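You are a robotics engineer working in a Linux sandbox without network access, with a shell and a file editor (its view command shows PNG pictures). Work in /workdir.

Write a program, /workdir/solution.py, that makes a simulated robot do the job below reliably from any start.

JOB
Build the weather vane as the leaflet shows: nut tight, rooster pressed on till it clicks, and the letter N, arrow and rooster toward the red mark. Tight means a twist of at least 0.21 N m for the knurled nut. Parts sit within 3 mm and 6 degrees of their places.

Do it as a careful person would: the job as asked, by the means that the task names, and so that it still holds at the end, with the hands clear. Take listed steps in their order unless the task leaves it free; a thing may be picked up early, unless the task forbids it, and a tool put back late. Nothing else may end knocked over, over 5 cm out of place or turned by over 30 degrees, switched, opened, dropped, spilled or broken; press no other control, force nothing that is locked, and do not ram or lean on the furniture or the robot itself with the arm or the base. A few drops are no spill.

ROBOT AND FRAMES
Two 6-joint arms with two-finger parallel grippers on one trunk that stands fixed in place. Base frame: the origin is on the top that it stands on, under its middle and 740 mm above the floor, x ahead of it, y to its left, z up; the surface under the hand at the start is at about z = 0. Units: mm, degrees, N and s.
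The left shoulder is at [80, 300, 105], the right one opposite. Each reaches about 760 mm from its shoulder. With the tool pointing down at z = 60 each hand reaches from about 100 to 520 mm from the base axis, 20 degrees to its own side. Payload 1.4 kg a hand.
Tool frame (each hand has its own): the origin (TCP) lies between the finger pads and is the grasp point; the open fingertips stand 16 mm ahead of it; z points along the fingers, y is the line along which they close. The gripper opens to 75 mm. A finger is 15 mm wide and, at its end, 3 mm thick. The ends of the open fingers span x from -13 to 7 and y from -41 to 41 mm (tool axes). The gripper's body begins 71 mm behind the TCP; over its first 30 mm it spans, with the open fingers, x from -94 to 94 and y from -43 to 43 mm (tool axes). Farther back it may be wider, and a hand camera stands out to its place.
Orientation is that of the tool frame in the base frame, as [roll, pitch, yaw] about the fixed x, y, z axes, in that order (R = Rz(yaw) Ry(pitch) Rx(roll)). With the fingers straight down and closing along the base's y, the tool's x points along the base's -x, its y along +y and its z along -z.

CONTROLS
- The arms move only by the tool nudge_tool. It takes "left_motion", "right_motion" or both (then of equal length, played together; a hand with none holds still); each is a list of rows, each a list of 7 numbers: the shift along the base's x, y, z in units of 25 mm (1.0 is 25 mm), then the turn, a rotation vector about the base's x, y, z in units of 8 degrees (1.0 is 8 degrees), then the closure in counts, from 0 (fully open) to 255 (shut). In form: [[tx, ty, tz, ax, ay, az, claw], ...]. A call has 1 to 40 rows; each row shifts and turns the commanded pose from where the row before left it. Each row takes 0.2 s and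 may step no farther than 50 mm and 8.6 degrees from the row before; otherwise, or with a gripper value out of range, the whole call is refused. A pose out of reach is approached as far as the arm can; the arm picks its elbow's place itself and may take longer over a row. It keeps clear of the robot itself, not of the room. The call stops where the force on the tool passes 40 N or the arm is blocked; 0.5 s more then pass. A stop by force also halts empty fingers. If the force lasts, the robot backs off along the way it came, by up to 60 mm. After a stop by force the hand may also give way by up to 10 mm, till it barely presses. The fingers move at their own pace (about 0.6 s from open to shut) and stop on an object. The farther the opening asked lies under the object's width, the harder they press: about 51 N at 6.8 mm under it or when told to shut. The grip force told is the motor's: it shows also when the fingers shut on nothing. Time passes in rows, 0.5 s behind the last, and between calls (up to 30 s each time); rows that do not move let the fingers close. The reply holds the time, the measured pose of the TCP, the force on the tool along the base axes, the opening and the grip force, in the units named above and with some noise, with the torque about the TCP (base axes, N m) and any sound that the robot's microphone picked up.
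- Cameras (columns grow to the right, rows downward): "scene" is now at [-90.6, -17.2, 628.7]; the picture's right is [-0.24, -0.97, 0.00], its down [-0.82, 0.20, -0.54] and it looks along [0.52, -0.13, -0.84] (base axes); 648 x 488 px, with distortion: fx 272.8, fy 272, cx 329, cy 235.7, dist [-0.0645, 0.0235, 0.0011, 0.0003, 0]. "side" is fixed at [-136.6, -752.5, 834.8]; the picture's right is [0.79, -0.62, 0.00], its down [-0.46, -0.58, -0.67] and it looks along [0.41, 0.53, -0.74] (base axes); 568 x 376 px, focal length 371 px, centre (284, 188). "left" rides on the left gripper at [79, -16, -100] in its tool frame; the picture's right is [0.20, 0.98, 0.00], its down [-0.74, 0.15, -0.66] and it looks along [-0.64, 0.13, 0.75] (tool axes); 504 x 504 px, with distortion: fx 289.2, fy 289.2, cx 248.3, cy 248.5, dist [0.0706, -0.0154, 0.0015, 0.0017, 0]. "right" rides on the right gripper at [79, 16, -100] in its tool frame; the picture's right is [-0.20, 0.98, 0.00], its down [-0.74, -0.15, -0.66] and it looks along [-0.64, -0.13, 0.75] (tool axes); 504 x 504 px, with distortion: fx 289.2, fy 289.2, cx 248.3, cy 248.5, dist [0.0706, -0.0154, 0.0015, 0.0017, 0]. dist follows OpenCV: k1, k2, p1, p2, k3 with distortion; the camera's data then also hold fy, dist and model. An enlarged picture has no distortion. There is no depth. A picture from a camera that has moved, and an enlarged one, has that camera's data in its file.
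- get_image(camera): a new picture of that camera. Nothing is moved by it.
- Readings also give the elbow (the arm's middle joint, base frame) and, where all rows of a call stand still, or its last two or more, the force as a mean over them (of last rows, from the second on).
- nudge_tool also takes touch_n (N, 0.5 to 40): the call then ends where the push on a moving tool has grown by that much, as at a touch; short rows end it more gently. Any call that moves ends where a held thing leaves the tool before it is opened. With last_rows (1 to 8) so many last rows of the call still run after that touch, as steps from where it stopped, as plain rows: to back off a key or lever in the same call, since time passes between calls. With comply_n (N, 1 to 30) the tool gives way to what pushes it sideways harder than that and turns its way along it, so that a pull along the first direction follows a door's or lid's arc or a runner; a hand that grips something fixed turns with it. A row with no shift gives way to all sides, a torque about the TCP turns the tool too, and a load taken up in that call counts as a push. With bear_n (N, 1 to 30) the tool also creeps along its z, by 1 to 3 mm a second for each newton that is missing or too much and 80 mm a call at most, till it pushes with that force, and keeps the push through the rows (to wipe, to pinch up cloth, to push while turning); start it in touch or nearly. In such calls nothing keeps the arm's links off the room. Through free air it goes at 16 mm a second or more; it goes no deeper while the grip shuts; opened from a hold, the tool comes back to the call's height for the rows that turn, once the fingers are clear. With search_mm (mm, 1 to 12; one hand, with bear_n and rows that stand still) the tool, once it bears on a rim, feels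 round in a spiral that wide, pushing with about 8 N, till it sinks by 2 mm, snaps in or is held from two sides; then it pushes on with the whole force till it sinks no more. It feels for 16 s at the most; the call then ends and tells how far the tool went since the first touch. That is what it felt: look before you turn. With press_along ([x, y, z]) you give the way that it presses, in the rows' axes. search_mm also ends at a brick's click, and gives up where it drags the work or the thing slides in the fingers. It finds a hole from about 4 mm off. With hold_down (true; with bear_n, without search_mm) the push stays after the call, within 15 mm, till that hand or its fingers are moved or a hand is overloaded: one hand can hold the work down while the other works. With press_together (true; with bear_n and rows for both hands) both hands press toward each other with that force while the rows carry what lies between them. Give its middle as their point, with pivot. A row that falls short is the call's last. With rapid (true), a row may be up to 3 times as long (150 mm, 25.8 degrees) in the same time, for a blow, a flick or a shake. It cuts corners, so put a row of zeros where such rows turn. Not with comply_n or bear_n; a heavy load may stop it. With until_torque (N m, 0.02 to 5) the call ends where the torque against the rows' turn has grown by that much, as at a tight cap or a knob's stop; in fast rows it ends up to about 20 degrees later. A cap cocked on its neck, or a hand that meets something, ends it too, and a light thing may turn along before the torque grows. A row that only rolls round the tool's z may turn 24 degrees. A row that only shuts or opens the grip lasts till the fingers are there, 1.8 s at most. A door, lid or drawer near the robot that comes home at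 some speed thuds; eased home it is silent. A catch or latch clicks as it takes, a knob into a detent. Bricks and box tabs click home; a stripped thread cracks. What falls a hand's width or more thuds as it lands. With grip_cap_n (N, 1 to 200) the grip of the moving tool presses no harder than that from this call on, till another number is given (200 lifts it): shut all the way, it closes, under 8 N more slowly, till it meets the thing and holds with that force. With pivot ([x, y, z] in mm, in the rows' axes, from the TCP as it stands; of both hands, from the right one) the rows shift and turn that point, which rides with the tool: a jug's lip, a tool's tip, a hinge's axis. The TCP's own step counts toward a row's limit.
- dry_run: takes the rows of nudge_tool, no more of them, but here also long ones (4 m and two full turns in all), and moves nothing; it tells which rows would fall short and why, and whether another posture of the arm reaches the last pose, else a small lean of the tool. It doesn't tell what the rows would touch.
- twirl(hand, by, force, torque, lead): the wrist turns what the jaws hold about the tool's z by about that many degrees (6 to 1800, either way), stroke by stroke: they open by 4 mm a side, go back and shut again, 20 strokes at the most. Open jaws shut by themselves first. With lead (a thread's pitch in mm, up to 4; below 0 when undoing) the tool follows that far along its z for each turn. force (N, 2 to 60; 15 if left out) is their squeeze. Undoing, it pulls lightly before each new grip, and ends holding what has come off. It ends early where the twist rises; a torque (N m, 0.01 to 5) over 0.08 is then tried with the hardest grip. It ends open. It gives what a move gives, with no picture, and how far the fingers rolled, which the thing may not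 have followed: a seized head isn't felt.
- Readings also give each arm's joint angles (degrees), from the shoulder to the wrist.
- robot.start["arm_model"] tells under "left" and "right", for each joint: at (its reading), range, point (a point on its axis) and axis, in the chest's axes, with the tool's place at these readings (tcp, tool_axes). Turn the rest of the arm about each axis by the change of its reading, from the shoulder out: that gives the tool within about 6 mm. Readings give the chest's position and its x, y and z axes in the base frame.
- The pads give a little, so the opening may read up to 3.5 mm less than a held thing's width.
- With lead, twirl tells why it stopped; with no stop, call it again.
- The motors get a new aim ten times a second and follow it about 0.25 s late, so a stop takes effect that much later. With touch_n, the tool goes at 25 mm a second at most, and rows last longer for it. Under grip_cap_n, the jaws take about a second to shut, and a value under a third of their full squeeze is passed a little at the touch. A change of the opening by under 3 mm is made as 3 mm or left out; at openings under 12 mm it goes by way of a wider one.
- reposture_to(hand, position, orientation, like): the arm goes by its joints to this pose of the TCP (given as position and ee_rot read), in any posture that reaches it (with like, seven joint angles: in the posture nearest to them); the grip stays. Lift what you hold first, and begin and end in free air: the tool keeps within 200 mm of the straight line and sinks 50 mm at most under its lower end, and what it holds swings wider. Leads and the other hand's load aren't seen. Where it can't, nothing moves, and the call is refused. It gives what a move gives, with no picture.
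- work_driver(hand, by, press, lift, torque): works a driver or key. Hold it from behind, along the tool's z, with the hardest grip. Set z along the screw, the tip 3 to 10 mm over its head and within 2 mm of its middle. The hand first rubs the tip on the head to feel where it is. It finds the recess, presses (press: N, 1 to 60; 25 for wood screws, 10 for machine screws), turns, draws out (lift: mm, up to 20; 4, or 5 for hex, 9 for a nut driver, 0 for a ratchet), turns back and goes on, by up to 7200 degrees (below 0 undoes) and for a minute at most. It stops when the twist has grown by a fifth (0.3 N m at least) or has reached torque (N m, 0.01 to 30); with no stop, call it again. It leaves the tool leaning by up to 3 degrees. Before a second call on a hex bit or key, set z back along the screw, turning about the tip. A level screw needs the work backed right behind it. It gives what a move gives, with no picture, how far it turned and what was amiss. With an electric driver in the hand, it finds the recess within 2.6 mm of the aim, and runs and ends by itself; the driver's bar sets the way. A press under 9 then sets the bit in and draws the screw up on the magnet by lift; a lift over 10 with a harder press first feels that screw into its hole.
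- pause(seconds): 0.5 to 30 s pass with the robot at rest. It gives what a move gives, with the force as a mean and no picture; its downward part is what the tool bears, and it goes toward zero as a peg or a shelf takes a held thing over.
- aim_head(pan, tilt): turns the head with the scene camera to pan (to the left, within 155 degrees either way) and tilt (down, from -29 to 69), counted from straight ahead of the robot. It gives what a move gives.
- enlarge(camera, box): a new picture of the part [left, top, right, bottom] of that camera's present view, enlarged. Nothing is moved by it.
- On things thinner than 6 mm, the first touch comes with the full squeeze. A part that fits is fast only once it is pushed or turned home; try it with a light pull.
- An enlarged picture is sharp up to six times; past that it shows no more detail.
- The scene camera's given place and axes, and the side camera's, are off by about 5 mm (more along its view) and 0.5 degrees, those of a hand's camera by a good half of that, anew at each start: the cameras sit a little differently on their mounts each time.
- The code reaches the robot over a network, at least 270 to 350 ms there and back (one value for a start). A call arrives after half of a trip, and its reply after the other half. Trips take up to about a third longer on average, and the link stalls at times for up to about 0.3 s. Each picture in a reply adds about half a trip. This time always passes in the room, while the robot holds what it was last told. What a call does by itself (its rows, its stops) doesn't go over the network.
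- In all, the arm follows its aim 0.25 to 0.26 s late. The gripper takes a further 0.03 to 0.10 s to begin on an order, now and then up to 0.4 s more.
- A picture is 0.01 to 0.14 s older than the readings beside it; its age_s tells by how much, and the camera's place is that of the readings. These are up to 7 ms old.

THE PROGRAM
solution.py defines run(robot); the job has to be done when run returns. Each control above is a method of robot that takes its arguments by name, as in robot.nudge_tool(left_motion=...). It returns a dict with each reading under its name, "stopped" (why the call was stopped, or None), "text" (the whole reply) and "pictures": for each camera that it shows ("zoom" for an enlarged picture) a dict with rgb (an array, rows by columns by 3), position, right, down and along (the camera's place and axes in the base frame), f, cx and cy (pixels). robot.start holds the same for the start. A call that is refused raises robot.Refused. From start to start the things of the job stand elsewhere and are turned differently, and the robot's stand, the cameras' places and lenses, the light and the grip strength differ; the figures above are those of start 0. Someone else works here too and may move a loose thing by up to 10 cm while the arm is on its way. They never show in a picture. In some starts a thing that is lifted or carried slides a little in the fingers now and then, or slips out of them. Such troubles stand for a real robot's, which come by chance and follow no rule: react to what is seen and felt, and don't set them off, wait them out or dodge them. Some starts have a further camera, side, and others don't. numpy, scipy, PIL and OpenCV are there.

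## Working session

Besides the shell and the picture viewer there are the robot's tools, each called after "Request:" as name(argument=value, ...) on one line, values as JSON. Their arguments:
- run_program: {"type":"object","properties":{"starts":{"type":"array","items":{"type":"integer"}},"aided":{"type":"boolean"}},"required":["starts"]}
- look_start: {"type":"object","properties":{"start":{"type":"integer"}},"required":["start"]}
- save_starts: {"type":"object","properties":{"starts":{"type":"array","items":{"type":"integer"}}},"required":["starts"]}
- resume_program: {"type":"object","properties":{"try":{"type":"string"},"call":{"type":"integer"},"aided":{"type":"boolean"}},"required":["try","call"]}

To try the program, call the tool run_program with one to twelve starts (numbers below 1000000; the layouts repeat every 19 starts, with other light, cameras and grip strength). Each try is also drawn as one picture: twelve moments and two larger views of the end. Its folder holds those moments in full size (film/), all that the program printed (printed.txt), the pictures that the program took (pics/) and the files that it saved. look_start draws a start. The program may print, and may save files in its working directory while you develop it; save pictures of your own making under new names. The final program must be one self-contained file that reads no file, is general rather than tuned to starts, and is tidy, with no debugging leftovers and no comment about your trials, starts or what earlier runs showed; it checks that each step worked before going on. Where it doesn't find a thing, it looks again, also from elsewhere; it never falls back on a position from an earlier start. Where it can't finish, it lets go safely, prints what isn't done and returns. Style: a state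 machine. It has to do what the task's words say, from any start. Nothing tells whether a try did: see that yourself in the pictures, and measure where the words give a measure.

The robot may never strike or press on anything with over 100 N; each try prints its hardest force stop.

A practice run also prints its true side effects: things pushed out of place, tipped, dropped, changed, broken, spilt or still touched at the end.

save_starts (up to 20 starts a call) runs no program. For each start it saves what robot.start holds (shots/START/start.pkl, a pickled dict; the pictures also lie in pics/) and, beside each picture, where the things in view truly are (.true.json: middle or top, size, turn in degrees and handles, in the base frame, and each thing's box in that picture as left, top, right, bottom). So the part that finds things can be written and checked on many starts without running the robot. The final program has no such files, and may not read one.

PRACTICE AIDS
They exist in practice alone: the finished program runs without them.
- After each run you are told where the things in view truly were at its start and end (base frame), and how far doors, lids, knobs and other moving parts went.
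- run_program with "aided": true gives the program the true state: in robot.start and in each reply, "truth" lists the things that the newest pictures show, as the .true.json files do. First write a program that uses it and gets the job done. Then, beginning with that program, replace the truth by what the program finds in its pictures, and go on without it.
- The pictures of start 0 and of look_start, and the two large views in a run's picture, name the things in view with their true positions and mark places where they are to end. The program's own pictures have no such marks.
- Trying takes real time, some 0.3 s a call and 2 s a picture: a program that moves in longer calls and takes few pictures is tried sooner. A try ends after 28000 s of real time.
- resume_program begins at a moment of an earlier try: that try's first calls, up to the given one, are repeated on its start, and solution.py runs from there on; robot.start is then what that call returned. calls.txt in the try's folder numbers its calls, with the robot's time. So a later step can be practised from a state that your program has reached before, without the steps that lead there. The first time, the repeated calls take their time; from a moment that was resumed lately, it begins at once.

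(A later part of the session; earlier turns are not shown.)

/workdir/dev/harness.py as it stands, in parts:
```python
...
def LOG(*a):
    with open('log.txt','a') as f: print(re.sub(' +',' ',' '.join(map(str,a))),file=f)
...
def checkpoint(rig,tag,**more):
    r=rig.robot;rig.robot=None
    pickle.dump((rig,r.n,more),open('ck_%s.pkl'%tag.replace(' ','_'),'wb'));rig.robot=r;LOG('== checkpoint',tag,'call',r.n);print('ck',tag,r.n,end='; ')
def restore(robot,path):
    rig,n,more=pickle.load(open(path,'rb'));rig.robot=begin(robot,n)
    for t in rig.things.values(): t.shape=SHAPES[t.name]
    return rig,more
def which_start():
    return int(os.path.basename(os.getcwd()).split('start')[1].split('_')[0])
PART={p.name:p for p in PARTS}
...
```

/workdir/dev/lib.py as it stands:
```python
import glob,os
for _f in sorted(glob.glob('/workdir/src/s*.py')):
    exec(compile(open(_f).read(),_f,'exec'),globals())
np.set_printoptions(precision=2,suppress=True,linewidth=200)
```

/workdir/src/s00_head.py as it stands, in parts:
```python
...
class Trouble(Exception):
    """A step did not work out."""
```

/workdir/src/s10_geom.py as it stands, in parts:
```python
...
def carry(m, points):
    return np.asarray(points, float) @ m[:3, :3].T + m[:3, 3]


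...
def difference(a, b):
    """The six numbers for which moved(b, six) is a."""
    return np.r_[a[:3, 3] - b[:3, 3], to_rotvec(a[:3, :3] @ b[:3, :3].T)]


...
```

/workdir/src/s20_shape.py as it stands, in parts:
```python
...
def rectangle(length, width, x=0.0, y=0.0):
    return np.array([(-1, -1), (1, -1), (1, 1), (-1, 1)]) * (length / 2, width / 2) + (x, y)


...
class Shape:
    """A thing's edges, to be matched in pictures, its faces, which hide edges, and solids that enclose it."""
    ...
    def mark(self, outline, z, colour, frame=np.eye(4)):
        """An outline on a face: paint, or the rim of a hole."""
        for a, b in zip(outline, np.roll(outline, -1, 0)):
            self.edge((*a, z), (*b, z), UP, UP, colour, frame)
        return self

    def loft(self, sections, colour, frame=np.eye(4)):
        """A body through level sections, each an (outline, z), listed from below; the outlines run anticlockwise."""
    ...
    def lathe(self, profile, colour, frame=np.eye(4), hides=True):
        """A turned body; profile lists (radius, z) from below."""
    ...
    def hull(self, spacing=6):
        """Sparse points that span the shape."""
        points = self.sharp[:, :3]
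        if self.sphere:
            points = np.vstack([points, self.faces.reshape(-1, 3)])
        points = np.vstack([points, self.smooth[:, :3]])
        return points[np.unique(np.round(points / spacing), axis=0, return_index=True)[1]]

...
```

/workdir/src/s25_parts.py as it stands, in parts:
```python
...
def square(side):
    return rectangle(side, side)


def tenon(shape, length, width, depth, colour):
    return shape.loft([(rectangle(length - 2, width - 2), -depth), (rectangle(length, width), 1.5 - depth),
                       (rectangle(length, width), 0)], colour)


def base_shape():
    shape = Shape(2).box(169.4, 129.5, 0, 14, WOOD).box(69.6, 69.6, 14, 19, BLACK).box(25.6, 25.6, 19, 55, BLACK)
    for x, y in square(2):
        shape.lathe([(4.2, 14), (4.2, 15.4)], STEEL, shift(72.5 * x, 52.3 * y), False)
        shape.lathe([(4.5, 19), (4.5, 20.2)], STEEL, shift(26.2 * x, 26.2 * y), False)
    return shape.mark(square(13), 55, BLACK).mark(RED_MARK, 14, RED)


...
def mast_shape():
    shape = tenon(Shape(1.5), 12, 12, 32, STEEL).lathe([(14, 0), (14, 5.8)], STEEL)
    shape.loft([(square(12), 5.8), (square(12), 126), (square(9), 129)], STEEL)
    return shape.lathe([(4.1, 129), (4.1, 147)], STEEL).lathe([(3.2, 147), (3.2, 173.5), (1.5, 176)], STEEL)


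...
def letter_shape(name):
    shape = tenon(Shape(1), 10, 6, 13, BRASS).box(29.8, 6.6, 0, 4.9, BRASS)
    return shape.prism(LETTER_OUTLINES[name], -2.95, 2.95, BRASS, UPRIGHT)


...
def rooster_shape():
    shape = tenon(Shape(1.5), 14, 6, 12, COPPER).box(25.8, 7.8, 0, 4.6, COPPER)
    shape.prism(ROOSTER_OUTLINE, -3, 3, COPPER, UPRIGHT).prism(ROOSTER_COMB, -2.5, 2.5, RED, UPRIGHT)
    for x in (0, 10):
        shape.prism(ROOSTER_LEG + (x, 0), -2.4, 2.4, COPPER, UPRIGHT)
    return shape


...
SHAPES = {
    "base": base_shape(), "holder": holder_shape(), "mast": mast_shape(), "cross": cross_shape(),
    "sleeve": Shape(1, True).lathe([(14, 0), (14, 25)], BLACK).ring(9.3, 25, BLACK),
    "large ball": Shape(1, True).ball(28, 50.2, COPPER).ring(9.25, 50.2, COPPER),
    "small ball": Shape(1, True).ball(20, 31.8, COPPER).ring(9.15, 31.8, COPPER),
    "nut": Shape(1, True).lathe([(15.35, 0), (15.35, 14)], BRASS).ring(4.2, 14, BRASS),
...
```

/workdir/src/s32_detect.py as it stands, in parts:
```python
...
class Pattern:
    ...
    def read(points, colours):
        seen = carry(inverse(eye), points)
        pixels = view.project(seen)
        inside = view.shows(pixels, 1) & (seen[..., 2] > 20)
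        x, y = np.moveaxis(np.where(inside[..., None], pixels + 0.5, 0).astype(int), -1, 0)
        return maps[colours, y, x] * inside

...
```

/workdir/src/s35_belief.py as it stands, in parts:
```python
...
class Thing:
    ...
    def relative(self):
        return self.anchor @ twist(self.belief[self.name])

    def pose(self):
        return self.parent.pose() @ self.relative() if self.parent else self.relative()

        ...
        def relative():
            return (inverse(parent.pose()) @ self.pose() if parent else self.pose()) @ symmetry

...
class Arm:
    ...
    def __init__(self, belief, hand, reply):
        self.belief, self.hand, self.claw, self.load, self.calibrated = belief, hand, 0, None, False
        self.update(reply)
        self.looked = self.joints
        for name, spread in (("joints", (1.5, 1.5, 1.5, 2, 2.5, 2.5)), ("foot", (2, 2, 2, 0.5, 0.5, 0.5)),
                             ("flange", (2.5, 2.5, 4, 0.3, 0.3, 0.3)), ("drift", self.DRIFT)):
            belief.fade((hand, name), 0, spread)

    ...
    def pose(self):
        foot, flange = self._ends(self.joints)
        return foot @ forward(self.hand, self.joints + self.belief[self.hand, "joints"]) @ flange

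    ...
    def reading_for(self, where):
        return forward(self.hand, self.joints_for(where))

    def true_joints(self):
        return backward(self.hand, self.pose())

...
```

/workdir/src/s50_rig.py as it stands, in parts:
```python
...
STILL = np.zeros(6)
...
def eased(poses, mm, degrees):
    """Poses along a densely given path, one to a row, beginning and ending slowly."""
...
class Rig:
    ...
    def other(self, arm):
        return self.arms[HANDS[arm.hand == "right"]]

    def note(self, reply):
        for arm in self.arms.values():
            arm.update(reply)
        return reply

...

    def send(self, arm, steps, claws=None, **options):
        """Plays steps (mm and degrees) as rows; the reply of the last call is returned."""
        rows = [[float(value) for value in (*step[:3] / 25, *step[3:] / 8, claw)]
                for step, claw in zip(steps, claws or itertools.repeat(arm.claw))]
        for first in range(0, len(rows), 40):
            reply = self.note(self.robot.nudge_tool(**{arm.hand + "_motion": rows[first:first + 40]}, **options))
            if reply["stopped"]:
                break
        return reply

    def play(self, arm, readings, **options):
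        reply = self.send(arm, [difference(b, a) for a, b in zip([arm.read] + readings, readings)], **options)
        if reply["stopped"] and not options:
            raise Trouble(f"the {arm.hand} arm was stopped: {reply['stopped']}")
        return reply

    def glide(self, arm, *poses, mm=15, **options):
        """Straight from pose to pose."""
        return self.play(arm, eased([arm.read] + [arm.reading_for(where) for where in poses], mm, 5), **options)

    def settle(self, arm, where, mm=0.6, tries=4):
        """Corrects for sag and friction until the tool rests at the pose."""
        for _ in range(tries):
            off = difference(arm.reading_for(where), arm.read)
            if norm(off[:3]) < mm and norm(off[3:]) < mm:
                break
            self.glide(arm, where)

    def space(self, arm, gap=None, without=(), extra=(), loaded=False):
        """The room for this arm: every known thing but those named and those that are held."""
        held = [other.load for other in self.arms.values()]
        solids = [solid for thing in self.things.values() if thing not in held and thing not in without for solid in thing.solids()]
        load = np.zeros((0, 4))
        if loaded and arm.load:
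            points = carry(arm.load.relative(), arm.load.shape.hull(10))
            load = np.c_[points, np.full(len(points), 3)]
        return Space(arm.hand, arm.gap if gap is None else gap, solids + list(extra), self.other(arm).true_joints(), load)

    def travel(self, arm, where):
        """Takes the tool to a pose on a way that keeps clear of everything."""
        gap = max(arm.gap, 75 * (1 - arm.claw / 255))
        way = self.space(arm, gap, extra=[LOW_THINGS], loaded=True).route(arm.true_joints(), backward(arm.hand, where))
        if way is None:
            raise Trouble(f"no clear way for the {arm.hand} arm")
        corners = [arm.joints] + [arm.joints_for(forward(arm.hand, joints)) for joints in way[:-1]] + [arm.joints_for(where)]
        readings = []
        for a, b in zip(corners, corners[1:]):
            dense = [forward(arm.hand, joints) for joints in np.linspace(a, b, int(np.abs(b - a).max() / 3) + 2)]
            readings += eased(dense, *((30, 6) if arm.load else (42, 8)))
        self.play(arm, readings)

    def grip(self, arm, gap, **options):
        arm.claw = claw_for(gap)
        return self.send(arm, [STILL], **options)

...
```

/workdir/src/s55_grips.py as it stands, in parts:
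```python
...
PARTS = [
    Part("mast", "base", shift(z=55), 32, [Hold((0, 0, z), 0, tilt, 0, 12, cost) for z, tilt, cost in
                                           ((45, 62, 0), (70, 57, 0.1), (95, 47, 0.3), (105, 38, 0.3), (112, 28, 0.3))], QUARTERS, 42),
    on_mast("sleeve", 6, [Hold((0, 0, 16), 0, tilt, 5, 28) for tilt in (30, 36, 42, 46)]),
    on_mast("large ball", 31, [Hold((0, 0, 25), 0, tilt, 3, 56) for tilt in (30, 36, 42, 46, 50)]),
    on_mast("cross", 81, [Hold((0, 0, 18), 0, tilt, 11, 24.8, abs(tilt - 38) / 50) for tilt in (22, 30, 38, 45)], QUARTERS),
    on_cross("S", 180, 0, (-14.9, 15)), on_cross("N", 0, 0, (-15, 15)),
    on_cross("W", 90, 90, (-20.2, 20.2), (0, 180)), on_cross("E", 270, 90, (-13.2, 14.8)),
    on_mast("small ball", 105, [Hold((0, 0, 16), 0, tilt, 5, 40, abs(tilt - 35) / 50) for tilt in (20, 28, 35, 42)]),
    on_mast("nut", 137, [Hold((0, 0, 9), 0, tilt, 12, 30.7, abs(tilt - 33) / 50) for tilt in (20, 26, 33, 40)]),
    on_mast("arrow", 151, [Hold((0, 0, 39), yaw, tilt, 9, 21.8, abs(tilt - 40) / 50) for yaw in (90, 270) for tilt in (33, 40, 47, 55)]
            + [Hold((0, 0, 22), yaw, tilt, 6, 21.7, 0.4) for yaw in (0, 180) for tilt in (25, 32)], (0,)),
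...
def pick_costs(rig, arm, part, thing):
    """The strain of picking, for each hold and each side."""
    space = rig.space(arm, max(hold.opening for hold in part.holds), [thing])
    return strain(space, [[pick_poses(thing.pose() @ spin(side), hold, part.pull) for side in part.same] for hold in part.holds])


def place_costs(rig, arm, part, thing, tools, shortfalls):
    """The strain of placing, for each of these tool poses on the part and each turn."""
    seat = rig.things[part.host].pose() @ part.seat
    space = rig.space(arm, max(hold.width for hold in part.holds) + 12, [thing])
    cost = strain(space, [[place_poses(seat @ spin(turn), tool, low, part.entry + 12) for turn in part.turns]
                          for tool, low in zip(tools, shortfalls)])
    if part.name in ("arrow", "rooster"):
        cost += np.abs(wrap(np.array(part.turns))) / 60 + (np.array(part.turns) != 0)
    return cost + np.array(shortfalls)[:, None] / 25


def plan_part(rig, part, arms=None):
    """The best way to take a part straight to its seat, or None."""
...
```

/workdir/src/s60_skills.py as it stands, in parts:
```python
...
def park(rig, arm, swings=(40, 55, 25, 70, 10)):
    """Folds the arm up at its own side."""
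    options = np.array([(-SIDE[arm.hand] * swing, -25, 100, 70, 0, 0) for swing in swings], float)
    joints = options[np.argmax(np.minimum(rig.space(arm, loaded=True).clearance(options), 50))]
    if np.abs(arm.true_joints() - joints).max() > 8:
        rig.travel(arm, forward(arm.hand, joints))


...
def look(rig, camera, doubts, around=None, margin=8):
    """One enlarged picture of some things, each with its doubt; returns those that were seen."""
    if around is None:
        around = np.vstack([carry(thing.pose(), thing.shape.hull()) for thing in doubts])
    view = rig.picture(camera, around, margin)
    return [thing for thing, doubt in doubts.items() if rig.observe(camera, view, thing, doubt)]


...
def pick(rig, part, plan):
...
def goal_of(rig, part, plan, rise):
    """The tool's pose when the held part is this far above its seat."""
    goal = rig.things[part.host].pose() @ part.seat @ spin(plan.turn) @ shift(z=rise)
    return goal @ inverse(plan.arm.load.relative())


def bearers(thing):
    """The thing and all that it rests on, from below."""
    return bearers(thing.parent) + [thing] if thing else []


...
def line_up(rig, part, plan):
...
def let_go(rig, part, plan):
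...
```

View /workdir/v/a.png

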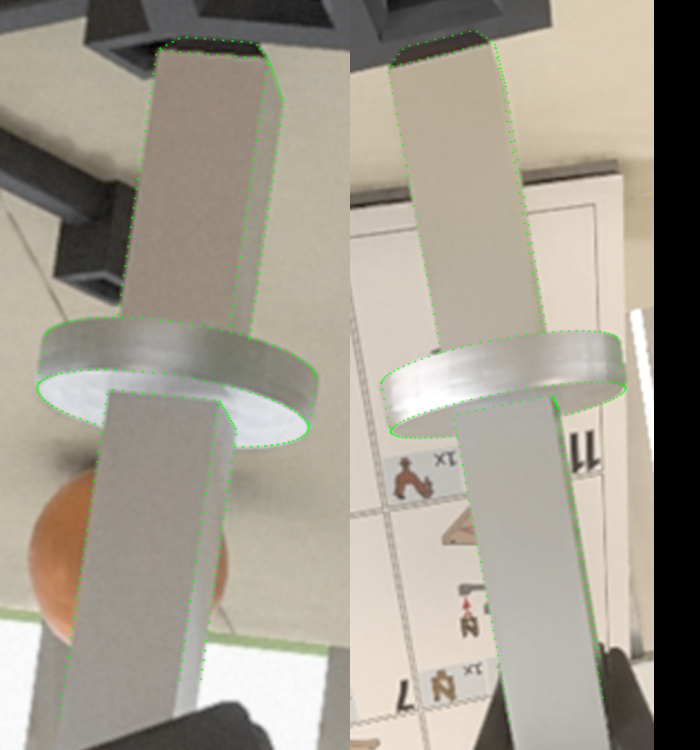

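```bash
cd /workdir && python3 - <<'E'
s=open('src/s25_parts.py').read()
s=s.replace('''def tenon(shape, length, width, depth, colour):
    return shape.loft([(rectangle(length - 2, width - 2), -depth), (rectangle(length, width), 1.5 - depth),
                       (rectangle(length, width), 0)], colour)''','''def tenon(shape, length, width, depth, chamfer, colour):
    return shape.loft([(rectangle(length - 2 * chamfer, width - 2 * chamfer), -depth),
                       (rectangle(length, width), chamfer - depth), (rectangle(length, width), 0)], colour)''')
s=s.replace('''    shape = tenon(Shape(1.5), 12, 12, 32, STEEL).lathe([(14, 0), (14, 5.8)], STEEL)
    shape.loft([(square(12), 5.8), (square(12), 126), (square(9), 129)], STEEL)''','''    shape = tenon(Shape(1.5), 11.6, 11.6, 32.2, 2, STEEL).lathe([(14, 0), (14, 5.2)], STEEL)
    shape.loft([(square(11.5), 5.2), (square(11.5), 126), (square(8.5), 129)], STEEL)''')
s=s.replace("tenon(Shape(1), 10, 6, 13, BRASS)","tenon(Shape(1), 10, 6, 13, 1.2, BRASS)").replace("tenon(Shape(1.5), 14, 6, 12, COPPER)","tenon(Shape(1.5), 14, 6, 12, 1.2, COPPER)")
s=s.replace("shape.mark(square(13), 55, BLACK)","shape.mark(square(15.6), 55, BLACK)")
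open('src/s25_parts.py','w').write(s)

s=open('src/s55_grips.py').read()
for a,b in (('"sleeve", 6,','"sleeve", 5,'),('"large ball", 31','"large ball", 30'),('"cross", 81','"cross", 80'),('"small ball", 105','"small ball", 104'),('"nut", 137','"nut", 136'),('"arrow", 151','"arrow", 150')):
    assert a in s; s=s.replace(a,b)
open('src/s55_grips.py','w').write(s)

s=open('src/s35_belief.py').read()
s=s.replace("        self.looked = self.joints\n        for name","        self.looked, self.aim = self.joints, self.read\n        for name")
open('src/s35_belief.py','w').write(s)

s=open('src/s50_rig.py').read()
old=s[s.index("    def send("):s.index("    def settle(")]
new='''    def play(self, arm, readings, **options):
        """Leads the arm's aim through these readings, one to a row; the reply of the last call is returned."""
        steps = [difference(b, a) for a, b in zip([arm.aim] + readings, readings)]
        rows = [[float(value) for value in (*step[:3] / 25, *step[3:] / 8, arm.claw)] for step in steps]
        for first in range(0, len(rows), 40):
            reply = self.note(self.robot.nudge_tool(**{arm.hand + "_motion": rows[first:first + 40]}, **options))
            arm.aim = arm.read if reply["stopped"] else readings[:first + 40][-1]
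            if reply["stopped"]:
                raise Trouble(f"the {arm.hand} arm was stopped: {reply['stopped']}")
        return reply

    def push(self, arm, *poses, mm=15, **options):
        """Moves the aim straight from pose to pose, whether or not the soft arm can follow."""
        return self.play(arm, eased([arm.aim] + [arm.reading_for(where) for where in poses], mm, 5), **options)

    def glide(self, arm, *poses, mm=15, **options):
        """Moves a tool that is in free air straight from pose to pose, making up for what it trails its aim."""
        arm.aim = arm.read
        return self.push(arm, *poses, mm=mm, **options)

'''
s=s.replace(old,new)
s=s.replace("        self.play(arm, readings)\n","        arm.aim = arm.read\n        self.play(arm, readings)\n")
s=s.replace("return self.send(arm, [STILL], **options)","return self.play(arm, [arm.aim], **options)")
open('src/s50_rig.py','w').write(s)

s=open('dev/harness.py').read()
s=s.replace("    for t in rig.things.values(): t.shape=SHAPES[t.name]\n","    for t in rig.things.values(): t.shape=SHAPES[t.name]\n    for a in rig.arms.values():\n        if not hasattr(a,'aim'): a.aim=a.read\n")
open('dev/harness.py','w').write(s)
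E
cat > solution.py <<'E'
import sys;sys.path.insert(0,'/workdir/dev')
from harness import *
def simple(rig,name):
    part=PART[name];plan=plan_part(rig,part);arm=plan.arm;LOG('PLAN',name,arm.hand,plan.hold.tilt,plan.side,plan.turn,plan.cost)
    park(rig,rig.other(arm));pick(rig,part,plan)
    cams=line_up(rig,part,plan)
    checkpoint(rig,'lined '+name,plan=plan)
    for rise in [r for r in (part.entry-8,part.entry-20,part.entry-40,part.entry-80) if r>plan.shortfall+8]+[plan.shortfall]:
        rig.push(arm,goal_of(rig,part,plan,rise),mm=6)
        off=difference(arm.pose(),goal_of(rig,part,plan,rise));LOG('rise',rise,off)
        if off[2]>7: rig.push(arm,arm.pose());break
    let_go(rig,part,plan)
    th=rig.things[name]
    for c in cams: look(rig,c,{**dict.fromkeys(bearers(th.parent)[-2:],STILL),th:NUDGED},carry(th.pose(),th.shape.hull()),30)
    LOG('SEAT',name,difference(th.relative(),part.seat))
    checkpoint(rig,name)
def run(robot):
    rig,_=restore(robot,'/workdir/runs/007_start9/ck_cal.pkl')
    for n in ('mast','sleeve','large ball','cross'): simple(rig,n)
E
```

```text
(no output)
```

Request:
resume_program(try="007_start9", call=29)

```text
start 9: the program ran to its end; ended at 288 s after 144 calls; force stops 0; side effects: none; picture: runs/010_start9/film.png
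truly, at the start (base frame, mm): vane mast middle [366.0, 63.0, 115.0], turned -77.0 degrees; spacer sleeve middle [275.0, -77.0, 13.0], turned -78.0 degrees; large copper ball middle [307.0, -560.0, 25.0], turned -151.0 degrees; compass cross middle [288.0, -260.0, 12.0], turned 33.0 degrees; north letter middle [253.0, 149.0, 41.0], turned -77.0 degrees; east letter middle [281.0, 32.0, 41.0], turned -77.0 degrees; south letter middle [239.0, 207.0, 41.0], turned -77.0 degrees; west letter middle [267.0, 90.0, 41.0], turned -77.0 degrees; small copper ball middle [461.0, -396.0, 16.0], turned -63.0 degrees; vane arrow middle [491.0, 136.0, 23.0], turned 109.0 degrees; knurled nut middle [261.0, -434.0, 7.0], turned -79.0 degrees; copper rooster middle [334.0, 198.0, 70.0], turned -77.0 degrees; letter holder middle [304.0, 130.0, 22.0], turned -77.0 degrees; weather vane leaflet middle [670.0, -293.0, 133.0], turned -104.0 degrees; arrow stand middle [543.0, 85.0, 16.0], turned -71.0 degrees; porch watering can middle [740.0, 300.0, 151.0], turned -85.0 degrees
truly, at the end (base frame, mm): vane mast middle [390.0, -100.0, 128.0], turned -90.0 degrees; spacer sleeve middle [391.0, -100.0, 74.0], turned -83.0 degrees; large copper ball middle [390.0, -100.0, 111.0], turned -88.0 degrees; compass cross middle [390.0, -100.0, 148.0], turned -1.0 degrees; north letter middle [253.0, 149.0, 41.0], turned -77.0 degrees; east letter middle [280.0, 32.0, 41.0], turned -77.0 degrees; south letter middle [239.0, 207.0, 41.0], turned -77.0 degrees; west letter middle [266.0, 90.0, 41.0], turned -77.0 degrees; small copper ball middle [461.0, -396.0, 16.0], turned -63.0 degrees; vane arrow middle [491.0, 136.0, 23.0], turned 109.0 degrees; knurled nut middle [261.0, -434.0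, 7.0], turned -79.0 degrees; copper rooster middle [334.0, 197.0, 70.0], turned -77.0 degrees; letter holder middle [303.0, 129.0, 22.0], turned -77.0 degrees; arrow stand middle [543.0, 85.0, 16.0], turned -71.0 degrees; weather vane leaflet middle [670.0, -293.0, 133.0], turned -104.0 degrees; porch watering can middle [740.0, 300.0, 151.0], turned -85.0 degrees
ck lined mast 53; ck mast 60; ck lined sleeve 87; ck sleeve 96; ck lined large ball 128; ck large ball 138; ck lined cross 164; ck cross 173;
```

```bash
cd /workdir && grep -v '^ @' runs/010_start9/log.txt | grep -A8 -E '^(PLAN|== checkpoint lined)' | grep -E 'PLAN|rise|SEAT|c[0-9]+ -> .*(thud|click|sound)' ; grep -E 'SEAT|thud|click|sound' runs/010_start9/log.txt | cut -c1-250; grep '^ @' runs/010_start9/log.txt | grep -vE 'n0 ' | awk '{printf "%s %s %s %s %s | ", $1,$2,$3,$4,$5} END {print ""}' | fold -w 220
```

```text
PLAN mast right 62 90 90 0.31614906831905754
rise 24 [ 0.64 -0.39 2.99 -0.04 -0.39 -0.29]
rise 12 [ 1.06 -0.6 2.96 0.07 -0.71 -0.42]
rise 0 [ 0.97 -0.62 3.89 0.03 -0.61 -0.42]
PLAN sleeve right 46 120 30 3.546678397436259
rise 163 [-0.41 0.59 0.86 -0.38 0.12 -0.21]
rise 151 [-1.09 0.41 0.06 -0.33 0.04 -0.11]
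rise 131 [-1.18 -0.3 0.35 -0.32 0.05 -0.21]
rise 91 [ 0.09 -1.35 0.51 -0.47 0.01 -0.03]
PLAN large ball right 46 120 30 2.085256767372228
rise 138 [ 0.49 0.07 -1.36 -0.15 0.15 -0.03]
rise 126 [ 0.15 -0.6 -1.81 -0.23 0.11 -0.08]
rise 106 [ 0.2 -0.49 -0.81 -0.23 0.12 0.03]
rise 66 [ 2.4 0.58 1.14 0.23 -0.61 0.26]
PLAN cross right 38 0 0 0.6348649671833178
rise 88 [-1.03 -0.63 -0.29 -0.18 0.37 -0.2 ]
rise 76 [-1.73 -0.45 0.67 -0.18 0.35 -0.2 ]
rise 56 [-1.24 -1.42 -0.09 -0.17 0.21 -0.29]
rise 16 [-0.97 -0.98 0.76 -0.32 -0.09 -0.31]
SEAT mast [-0.24 -0.2 0.03 0.14 0.16 87.49]
SEAT sleeve [ 0.23 0.04 0.26 0.06 -0.48 29.1 ]
SEAT large ball [ 0.1 0.15 -0.1 0.42 0.11 34.75]
SEAT cross [-0.37 -0.14 0.92 0.16 0.04 -0.09]
@31 holder found 0.37 n120 | @31 rooster found 0.49 n237 | @31 W found 0.78 n219 | @31 E found 0.89 n291 | @31 mast found 0.86 n292 | @33 holder found 0.61 n59 | @33 rooster found 0.69 n119 | @33 W found 0.81 n117 | @33 
E found 0.93 n248 | @33 mast found 0.84 n252 | @40 base found 0.50 n433 | @40 mast found 0.88 n244 | @41 base found 0.87 n80 | @41 mast found 0.76 n249 | @46 base found 0.78 n439 | @46 mast found 0.85 n238 | @47 base fou
nd 0.77 n134 | @47 mast found 0.79 n248 | @52 base found 0.79 n437 | @52 mast found 0.82 n239 | @53 base found 0.83 n133 | @53 mast found 0.76 n245 | @59 base found 0.71 n556 | @59 mast found 0.69 n446 | @60 base found 0
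.84 n359 | @60 mast found 0.72 n392 | @63 sleeve found 0.98 n237 | @65 sleeve found 0.97 n237 | @75 mast found 0.75 n83 | @75 sleeve found 0.93 n86 | @76 mast found 0.50 n105 | @76 sleeve found 0.89 n183 | @81 mast found
 0.75 n89 | @81 sleeve found 0.93 n90 | @82 mast found 0.49 n99 | @82 sleeve found 0.81 n182 | @86 mast found 0.75 n89 | @86 sleeve found 0.93 n90 | @87 mast found 0.47 n100 | @87 sleeve found 0.93 n91 | @95 mast found 0
.41 n163 | @96 base found 0.77 n218 | @96 mast found 0.89 n129 | @96 sleeve found 0.98 n201 | @99 large ball found 0.96 | @101 large ball found 0.98 | @108 mast found 0.79 n90 | @108 large ball found 0.93 | @109 mast fou
nd 0.59 n94 | @109 large ball found 0.91 | @114 mast found 0.69 n93 | @114 large ball found 0.81 | @115 mast found 0.58 n93 | @115 large ball found 0.87 | @119 mast found 0.75 n92 | @119 large ball found 0.86 | @120 mast
 found 0.66 n94 | @120 large ball found 0.77 | @125 mast found 0.67 n92 | @125 large ball found 0.89 | @126 mast found 0.63 n114 | @126 large ball found 0.83 | @137 mast found 0.45 n143 | @137 large ball found 0.96 | @13
8 base found 0.76 n180 | @138 mast found 0.94 n136 | @138 large ball found 0.91 | @141 cross found 0.80 n500 | @143 cross found 0.80 n500 | @153 mast found 0.71 n91 | @153 cross found 0.79 n395 | @154 mast found 0.44 n10
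8 | @154 cross found 0.84 n625 | @157 mast found 0.73 n91 | @157 cross found 0.88 n361 | @158 mast found 0.33 n49 | @158 cross found 0.83 n607 | @163 mast found 0.74 n91 | @163 cross found 0.83 n367 | @164 mast found 0.3
9 n48 | @164 cross found 0.86 n605 | @172 mast found 0.52 n172 | @172 cross found 0.82 n454 | @173 base found 0.84 n222 | @173 mast found 0.60 n183 | @173 cross found 0.83 n456 | 
```

View /workdir/runs/010_start9/film.png

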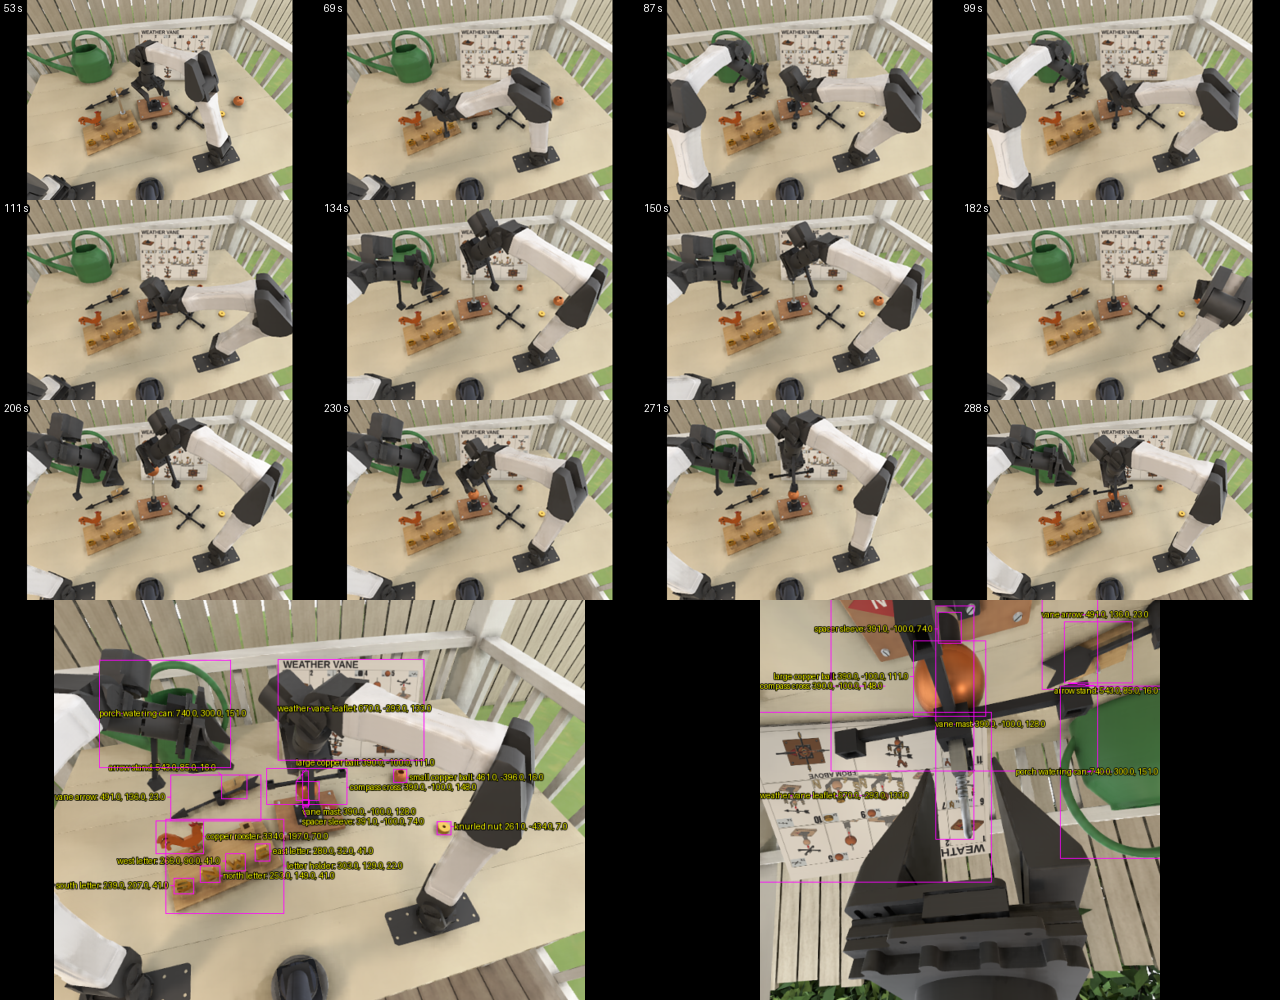

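```bash
cd /workdir && head -3 runs/010_start9/calls.txt | cut -c1-200; tail -2 runs/010_start9/calls.txt | cut -c1-200; sed -i "s#runs/007_start9/ck_cal.pkl#runs/010_start9/ck_cross.pkl#; s#for n in ('mast','sleeve','large ball','cross')#for n in ('S','N','W','E','small ball')#" solution.py
```

```text
1 1.7 s nudge_tool
2 4.4 s nudge_tool
3 6.1 s nudge_tool
172 286.9 s enlarge
173 287.7 s enlarge
```

Request:
resume_program(try="010_start9", call=173)

```text
start 9: the program crashed; ended at 288 s after 0 calls; force stops 0; side effects: none; picture: runs/011_start9/film.png
truly, at the start (base frame, mm): vane mast middle [366.0, 63.0, 115.0], turned -77.0 degrees; spacer sleeve middle [275.0, -77.0, 13.0], turned -78.0 degrees; large copper ball middle [307.0, -560.0, 25.0], turned -151.0 degrees; compass cross middle [288.0, -260.0, 12.0], turned 33.0 degrees; north letter middle [253.0, 149.0, 41.0], turned -77.0 degrees; east letter middle [281.0, 32.0, 41.0], turned -77.0 degrees; south letter middle [239.0, 207.0, 41.0], turned -77.0 degrees; west letter middle [267.0, 90.0, 41.0], turned -77.0 degrees; small copper ball middle [461.0, -396.0, 16.0], turned -63.0 degrees; vane arrow middle [491.0, 136.0, 23.0], turned 109.0 degrees; knurled nut middle [261.0, -434.0, 7.0], turned -79.0 degrees; copper rooster middle [334.0, 198.0, 70.0], turned -77.0 degrees; letter holder middle [304.0, 130.0, 22.0], turned -77.0 degrees; weather vane leaflet middle [670.0, -293.0, 133.0], turned -104.0 degrees; arrow stand middle [543.0, 85.0, 16.0], turned -71.0 degrees; porch watering can middle [740.0, 300.0, 151.0], turned -85.0 degrees
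truly, at the end (base frame, mm): vane mast middle [390.0, -100.0, 128.0], turned -90.0 degrees; spacer sleeve middle [391.0, -100.0, 74.0], turned -83.0 degrees; large copper ball middle [390.0, -100.0, 111.0], turned -88.0 degrees; compass cross middle [390.0, -100.0, 148.0], turned -1.0 degrees; north letter middle [253.0, 149.0, 41.0], turned -77.0 degrees; east letter middle [280.0, 32.0, 41.0], turned -77.0 degrees; south letter middle [239.0, 207.0, 41.0], turned -77.0 degrees; west letter middle [266.0, 90.0, 41.0], turned -77.0 degrees; small copper ball middle [461.0, -396.0, 16.0], turned -63.0 degrees; vane arrow middle [491.0, 136.0, 23.0], turned 109.0 degrees; knurled nut middle [261.0, -434.0, 7.0], turned -79.0 degrees; copper rooster middle [334.0, 197.0, 70.0], turned -77.0 degrees; letter holder middle [303.0, 129.0, 22.0], turned -77.0 degrees; arrow stand middle [543.0, 85.0, 16.0], turned -71.0 degrees; weather vane leaflet middle [670.0, -293.0, 133.0], turned -104.0 degrees; porch watering can middle [740.0, 300.0, 151.0], turned -85.0 degrees
Traceback (most recent call last):
  File "solution.py", line 19, in run
    for n in ('S','N','W','E','small ball'): simple(rig,n)
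                                             ~~~~~~^^^^^^^
  File "solution.py", line 4, in simple
    part=PART[name];plan=plan_part(rig,part);arm=plan.arm;LOG('PLAN',name,arm.hand,plan.hold.tilt,plan.side,plan.turn,plan.cost)
                                                 ^^^^^^^^
AttributeError: 'NoneType' object has no attribute 'arm'
```

```bash
cd /workdir; R=$(ls -d runs/* | tail -1); grep -E 'PLAN|rise|SEAT|thud|click|sound' $R/log.txt | cut -c1-250; grep '^ @' $R/log.txt | grep -vE 'n0 ' | awk '{printf "%s %s %s %s | ", $1,$2,$4,$5} END {print ""}' | fold -w 220
```

```text
grep: runs/011_start9/log.txt: No such file or directory
grep: runs/011_start9/log.txt: No such file or directory
```

```bash
cd /workdir && python3 - <<'E'
s=open('src/s50_rig.py').read()
s=s.replace("def space(self, arm, gap=None, without=(), extra=(), loaded=False):","def space(self, arm, gap=None, without=(), extra=(), loaded=False, alone=False):")
s=s.replace("solids + list(extra), self.other(arm).true_joints(), load)","solids + list(extra),\n                     None if alone else self.other(arm).true_joints(), load)")
open('src/s50_rig.py','w').write(s)
s=open('src/s55_grips.py').read()
s=s.replace("for hold in part.holds), [thing])","for hold in part.holds), [thing], alone=True)").replace("+ 12, [thing])","+ 12, [thing], alone=True)")
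open('src/s55_grips.py','w').write(s)
E
cd dev && python3 - <<'E'
from harness import *
rig,n,more=pickle.load(open('../runs/010_start9/ck_cross.pkl','rb'))
for p in PARTS[4:]:
    pl=plan_part(rig,p);print(p.name,pl and (pl.arm.hand,pl.hold.tilt,pl.hold.width,pl.side,pl.turn,round(pl.cost,2)))
    rig.things[p.name].put(rig.things[p.host],p.seat,ON_TABLE)
E
```

```text
S ('left', 47, 6, 0, 0, np.float64(1.38))
N None
W ('left', 39, 6, 0, 180, np.float64(0.63))
E None
small ball ('right', 35, 40, 45, 30, np.float64(0.21))
nut ('right', 33, 30.7, 45, 30, np.float64(0.66))
arrow ('right', 47, 21.8, 0, 90, np.float64(2.86))
rooster ('left', 58, 6, 0, 330, np.float64(2.41))
```

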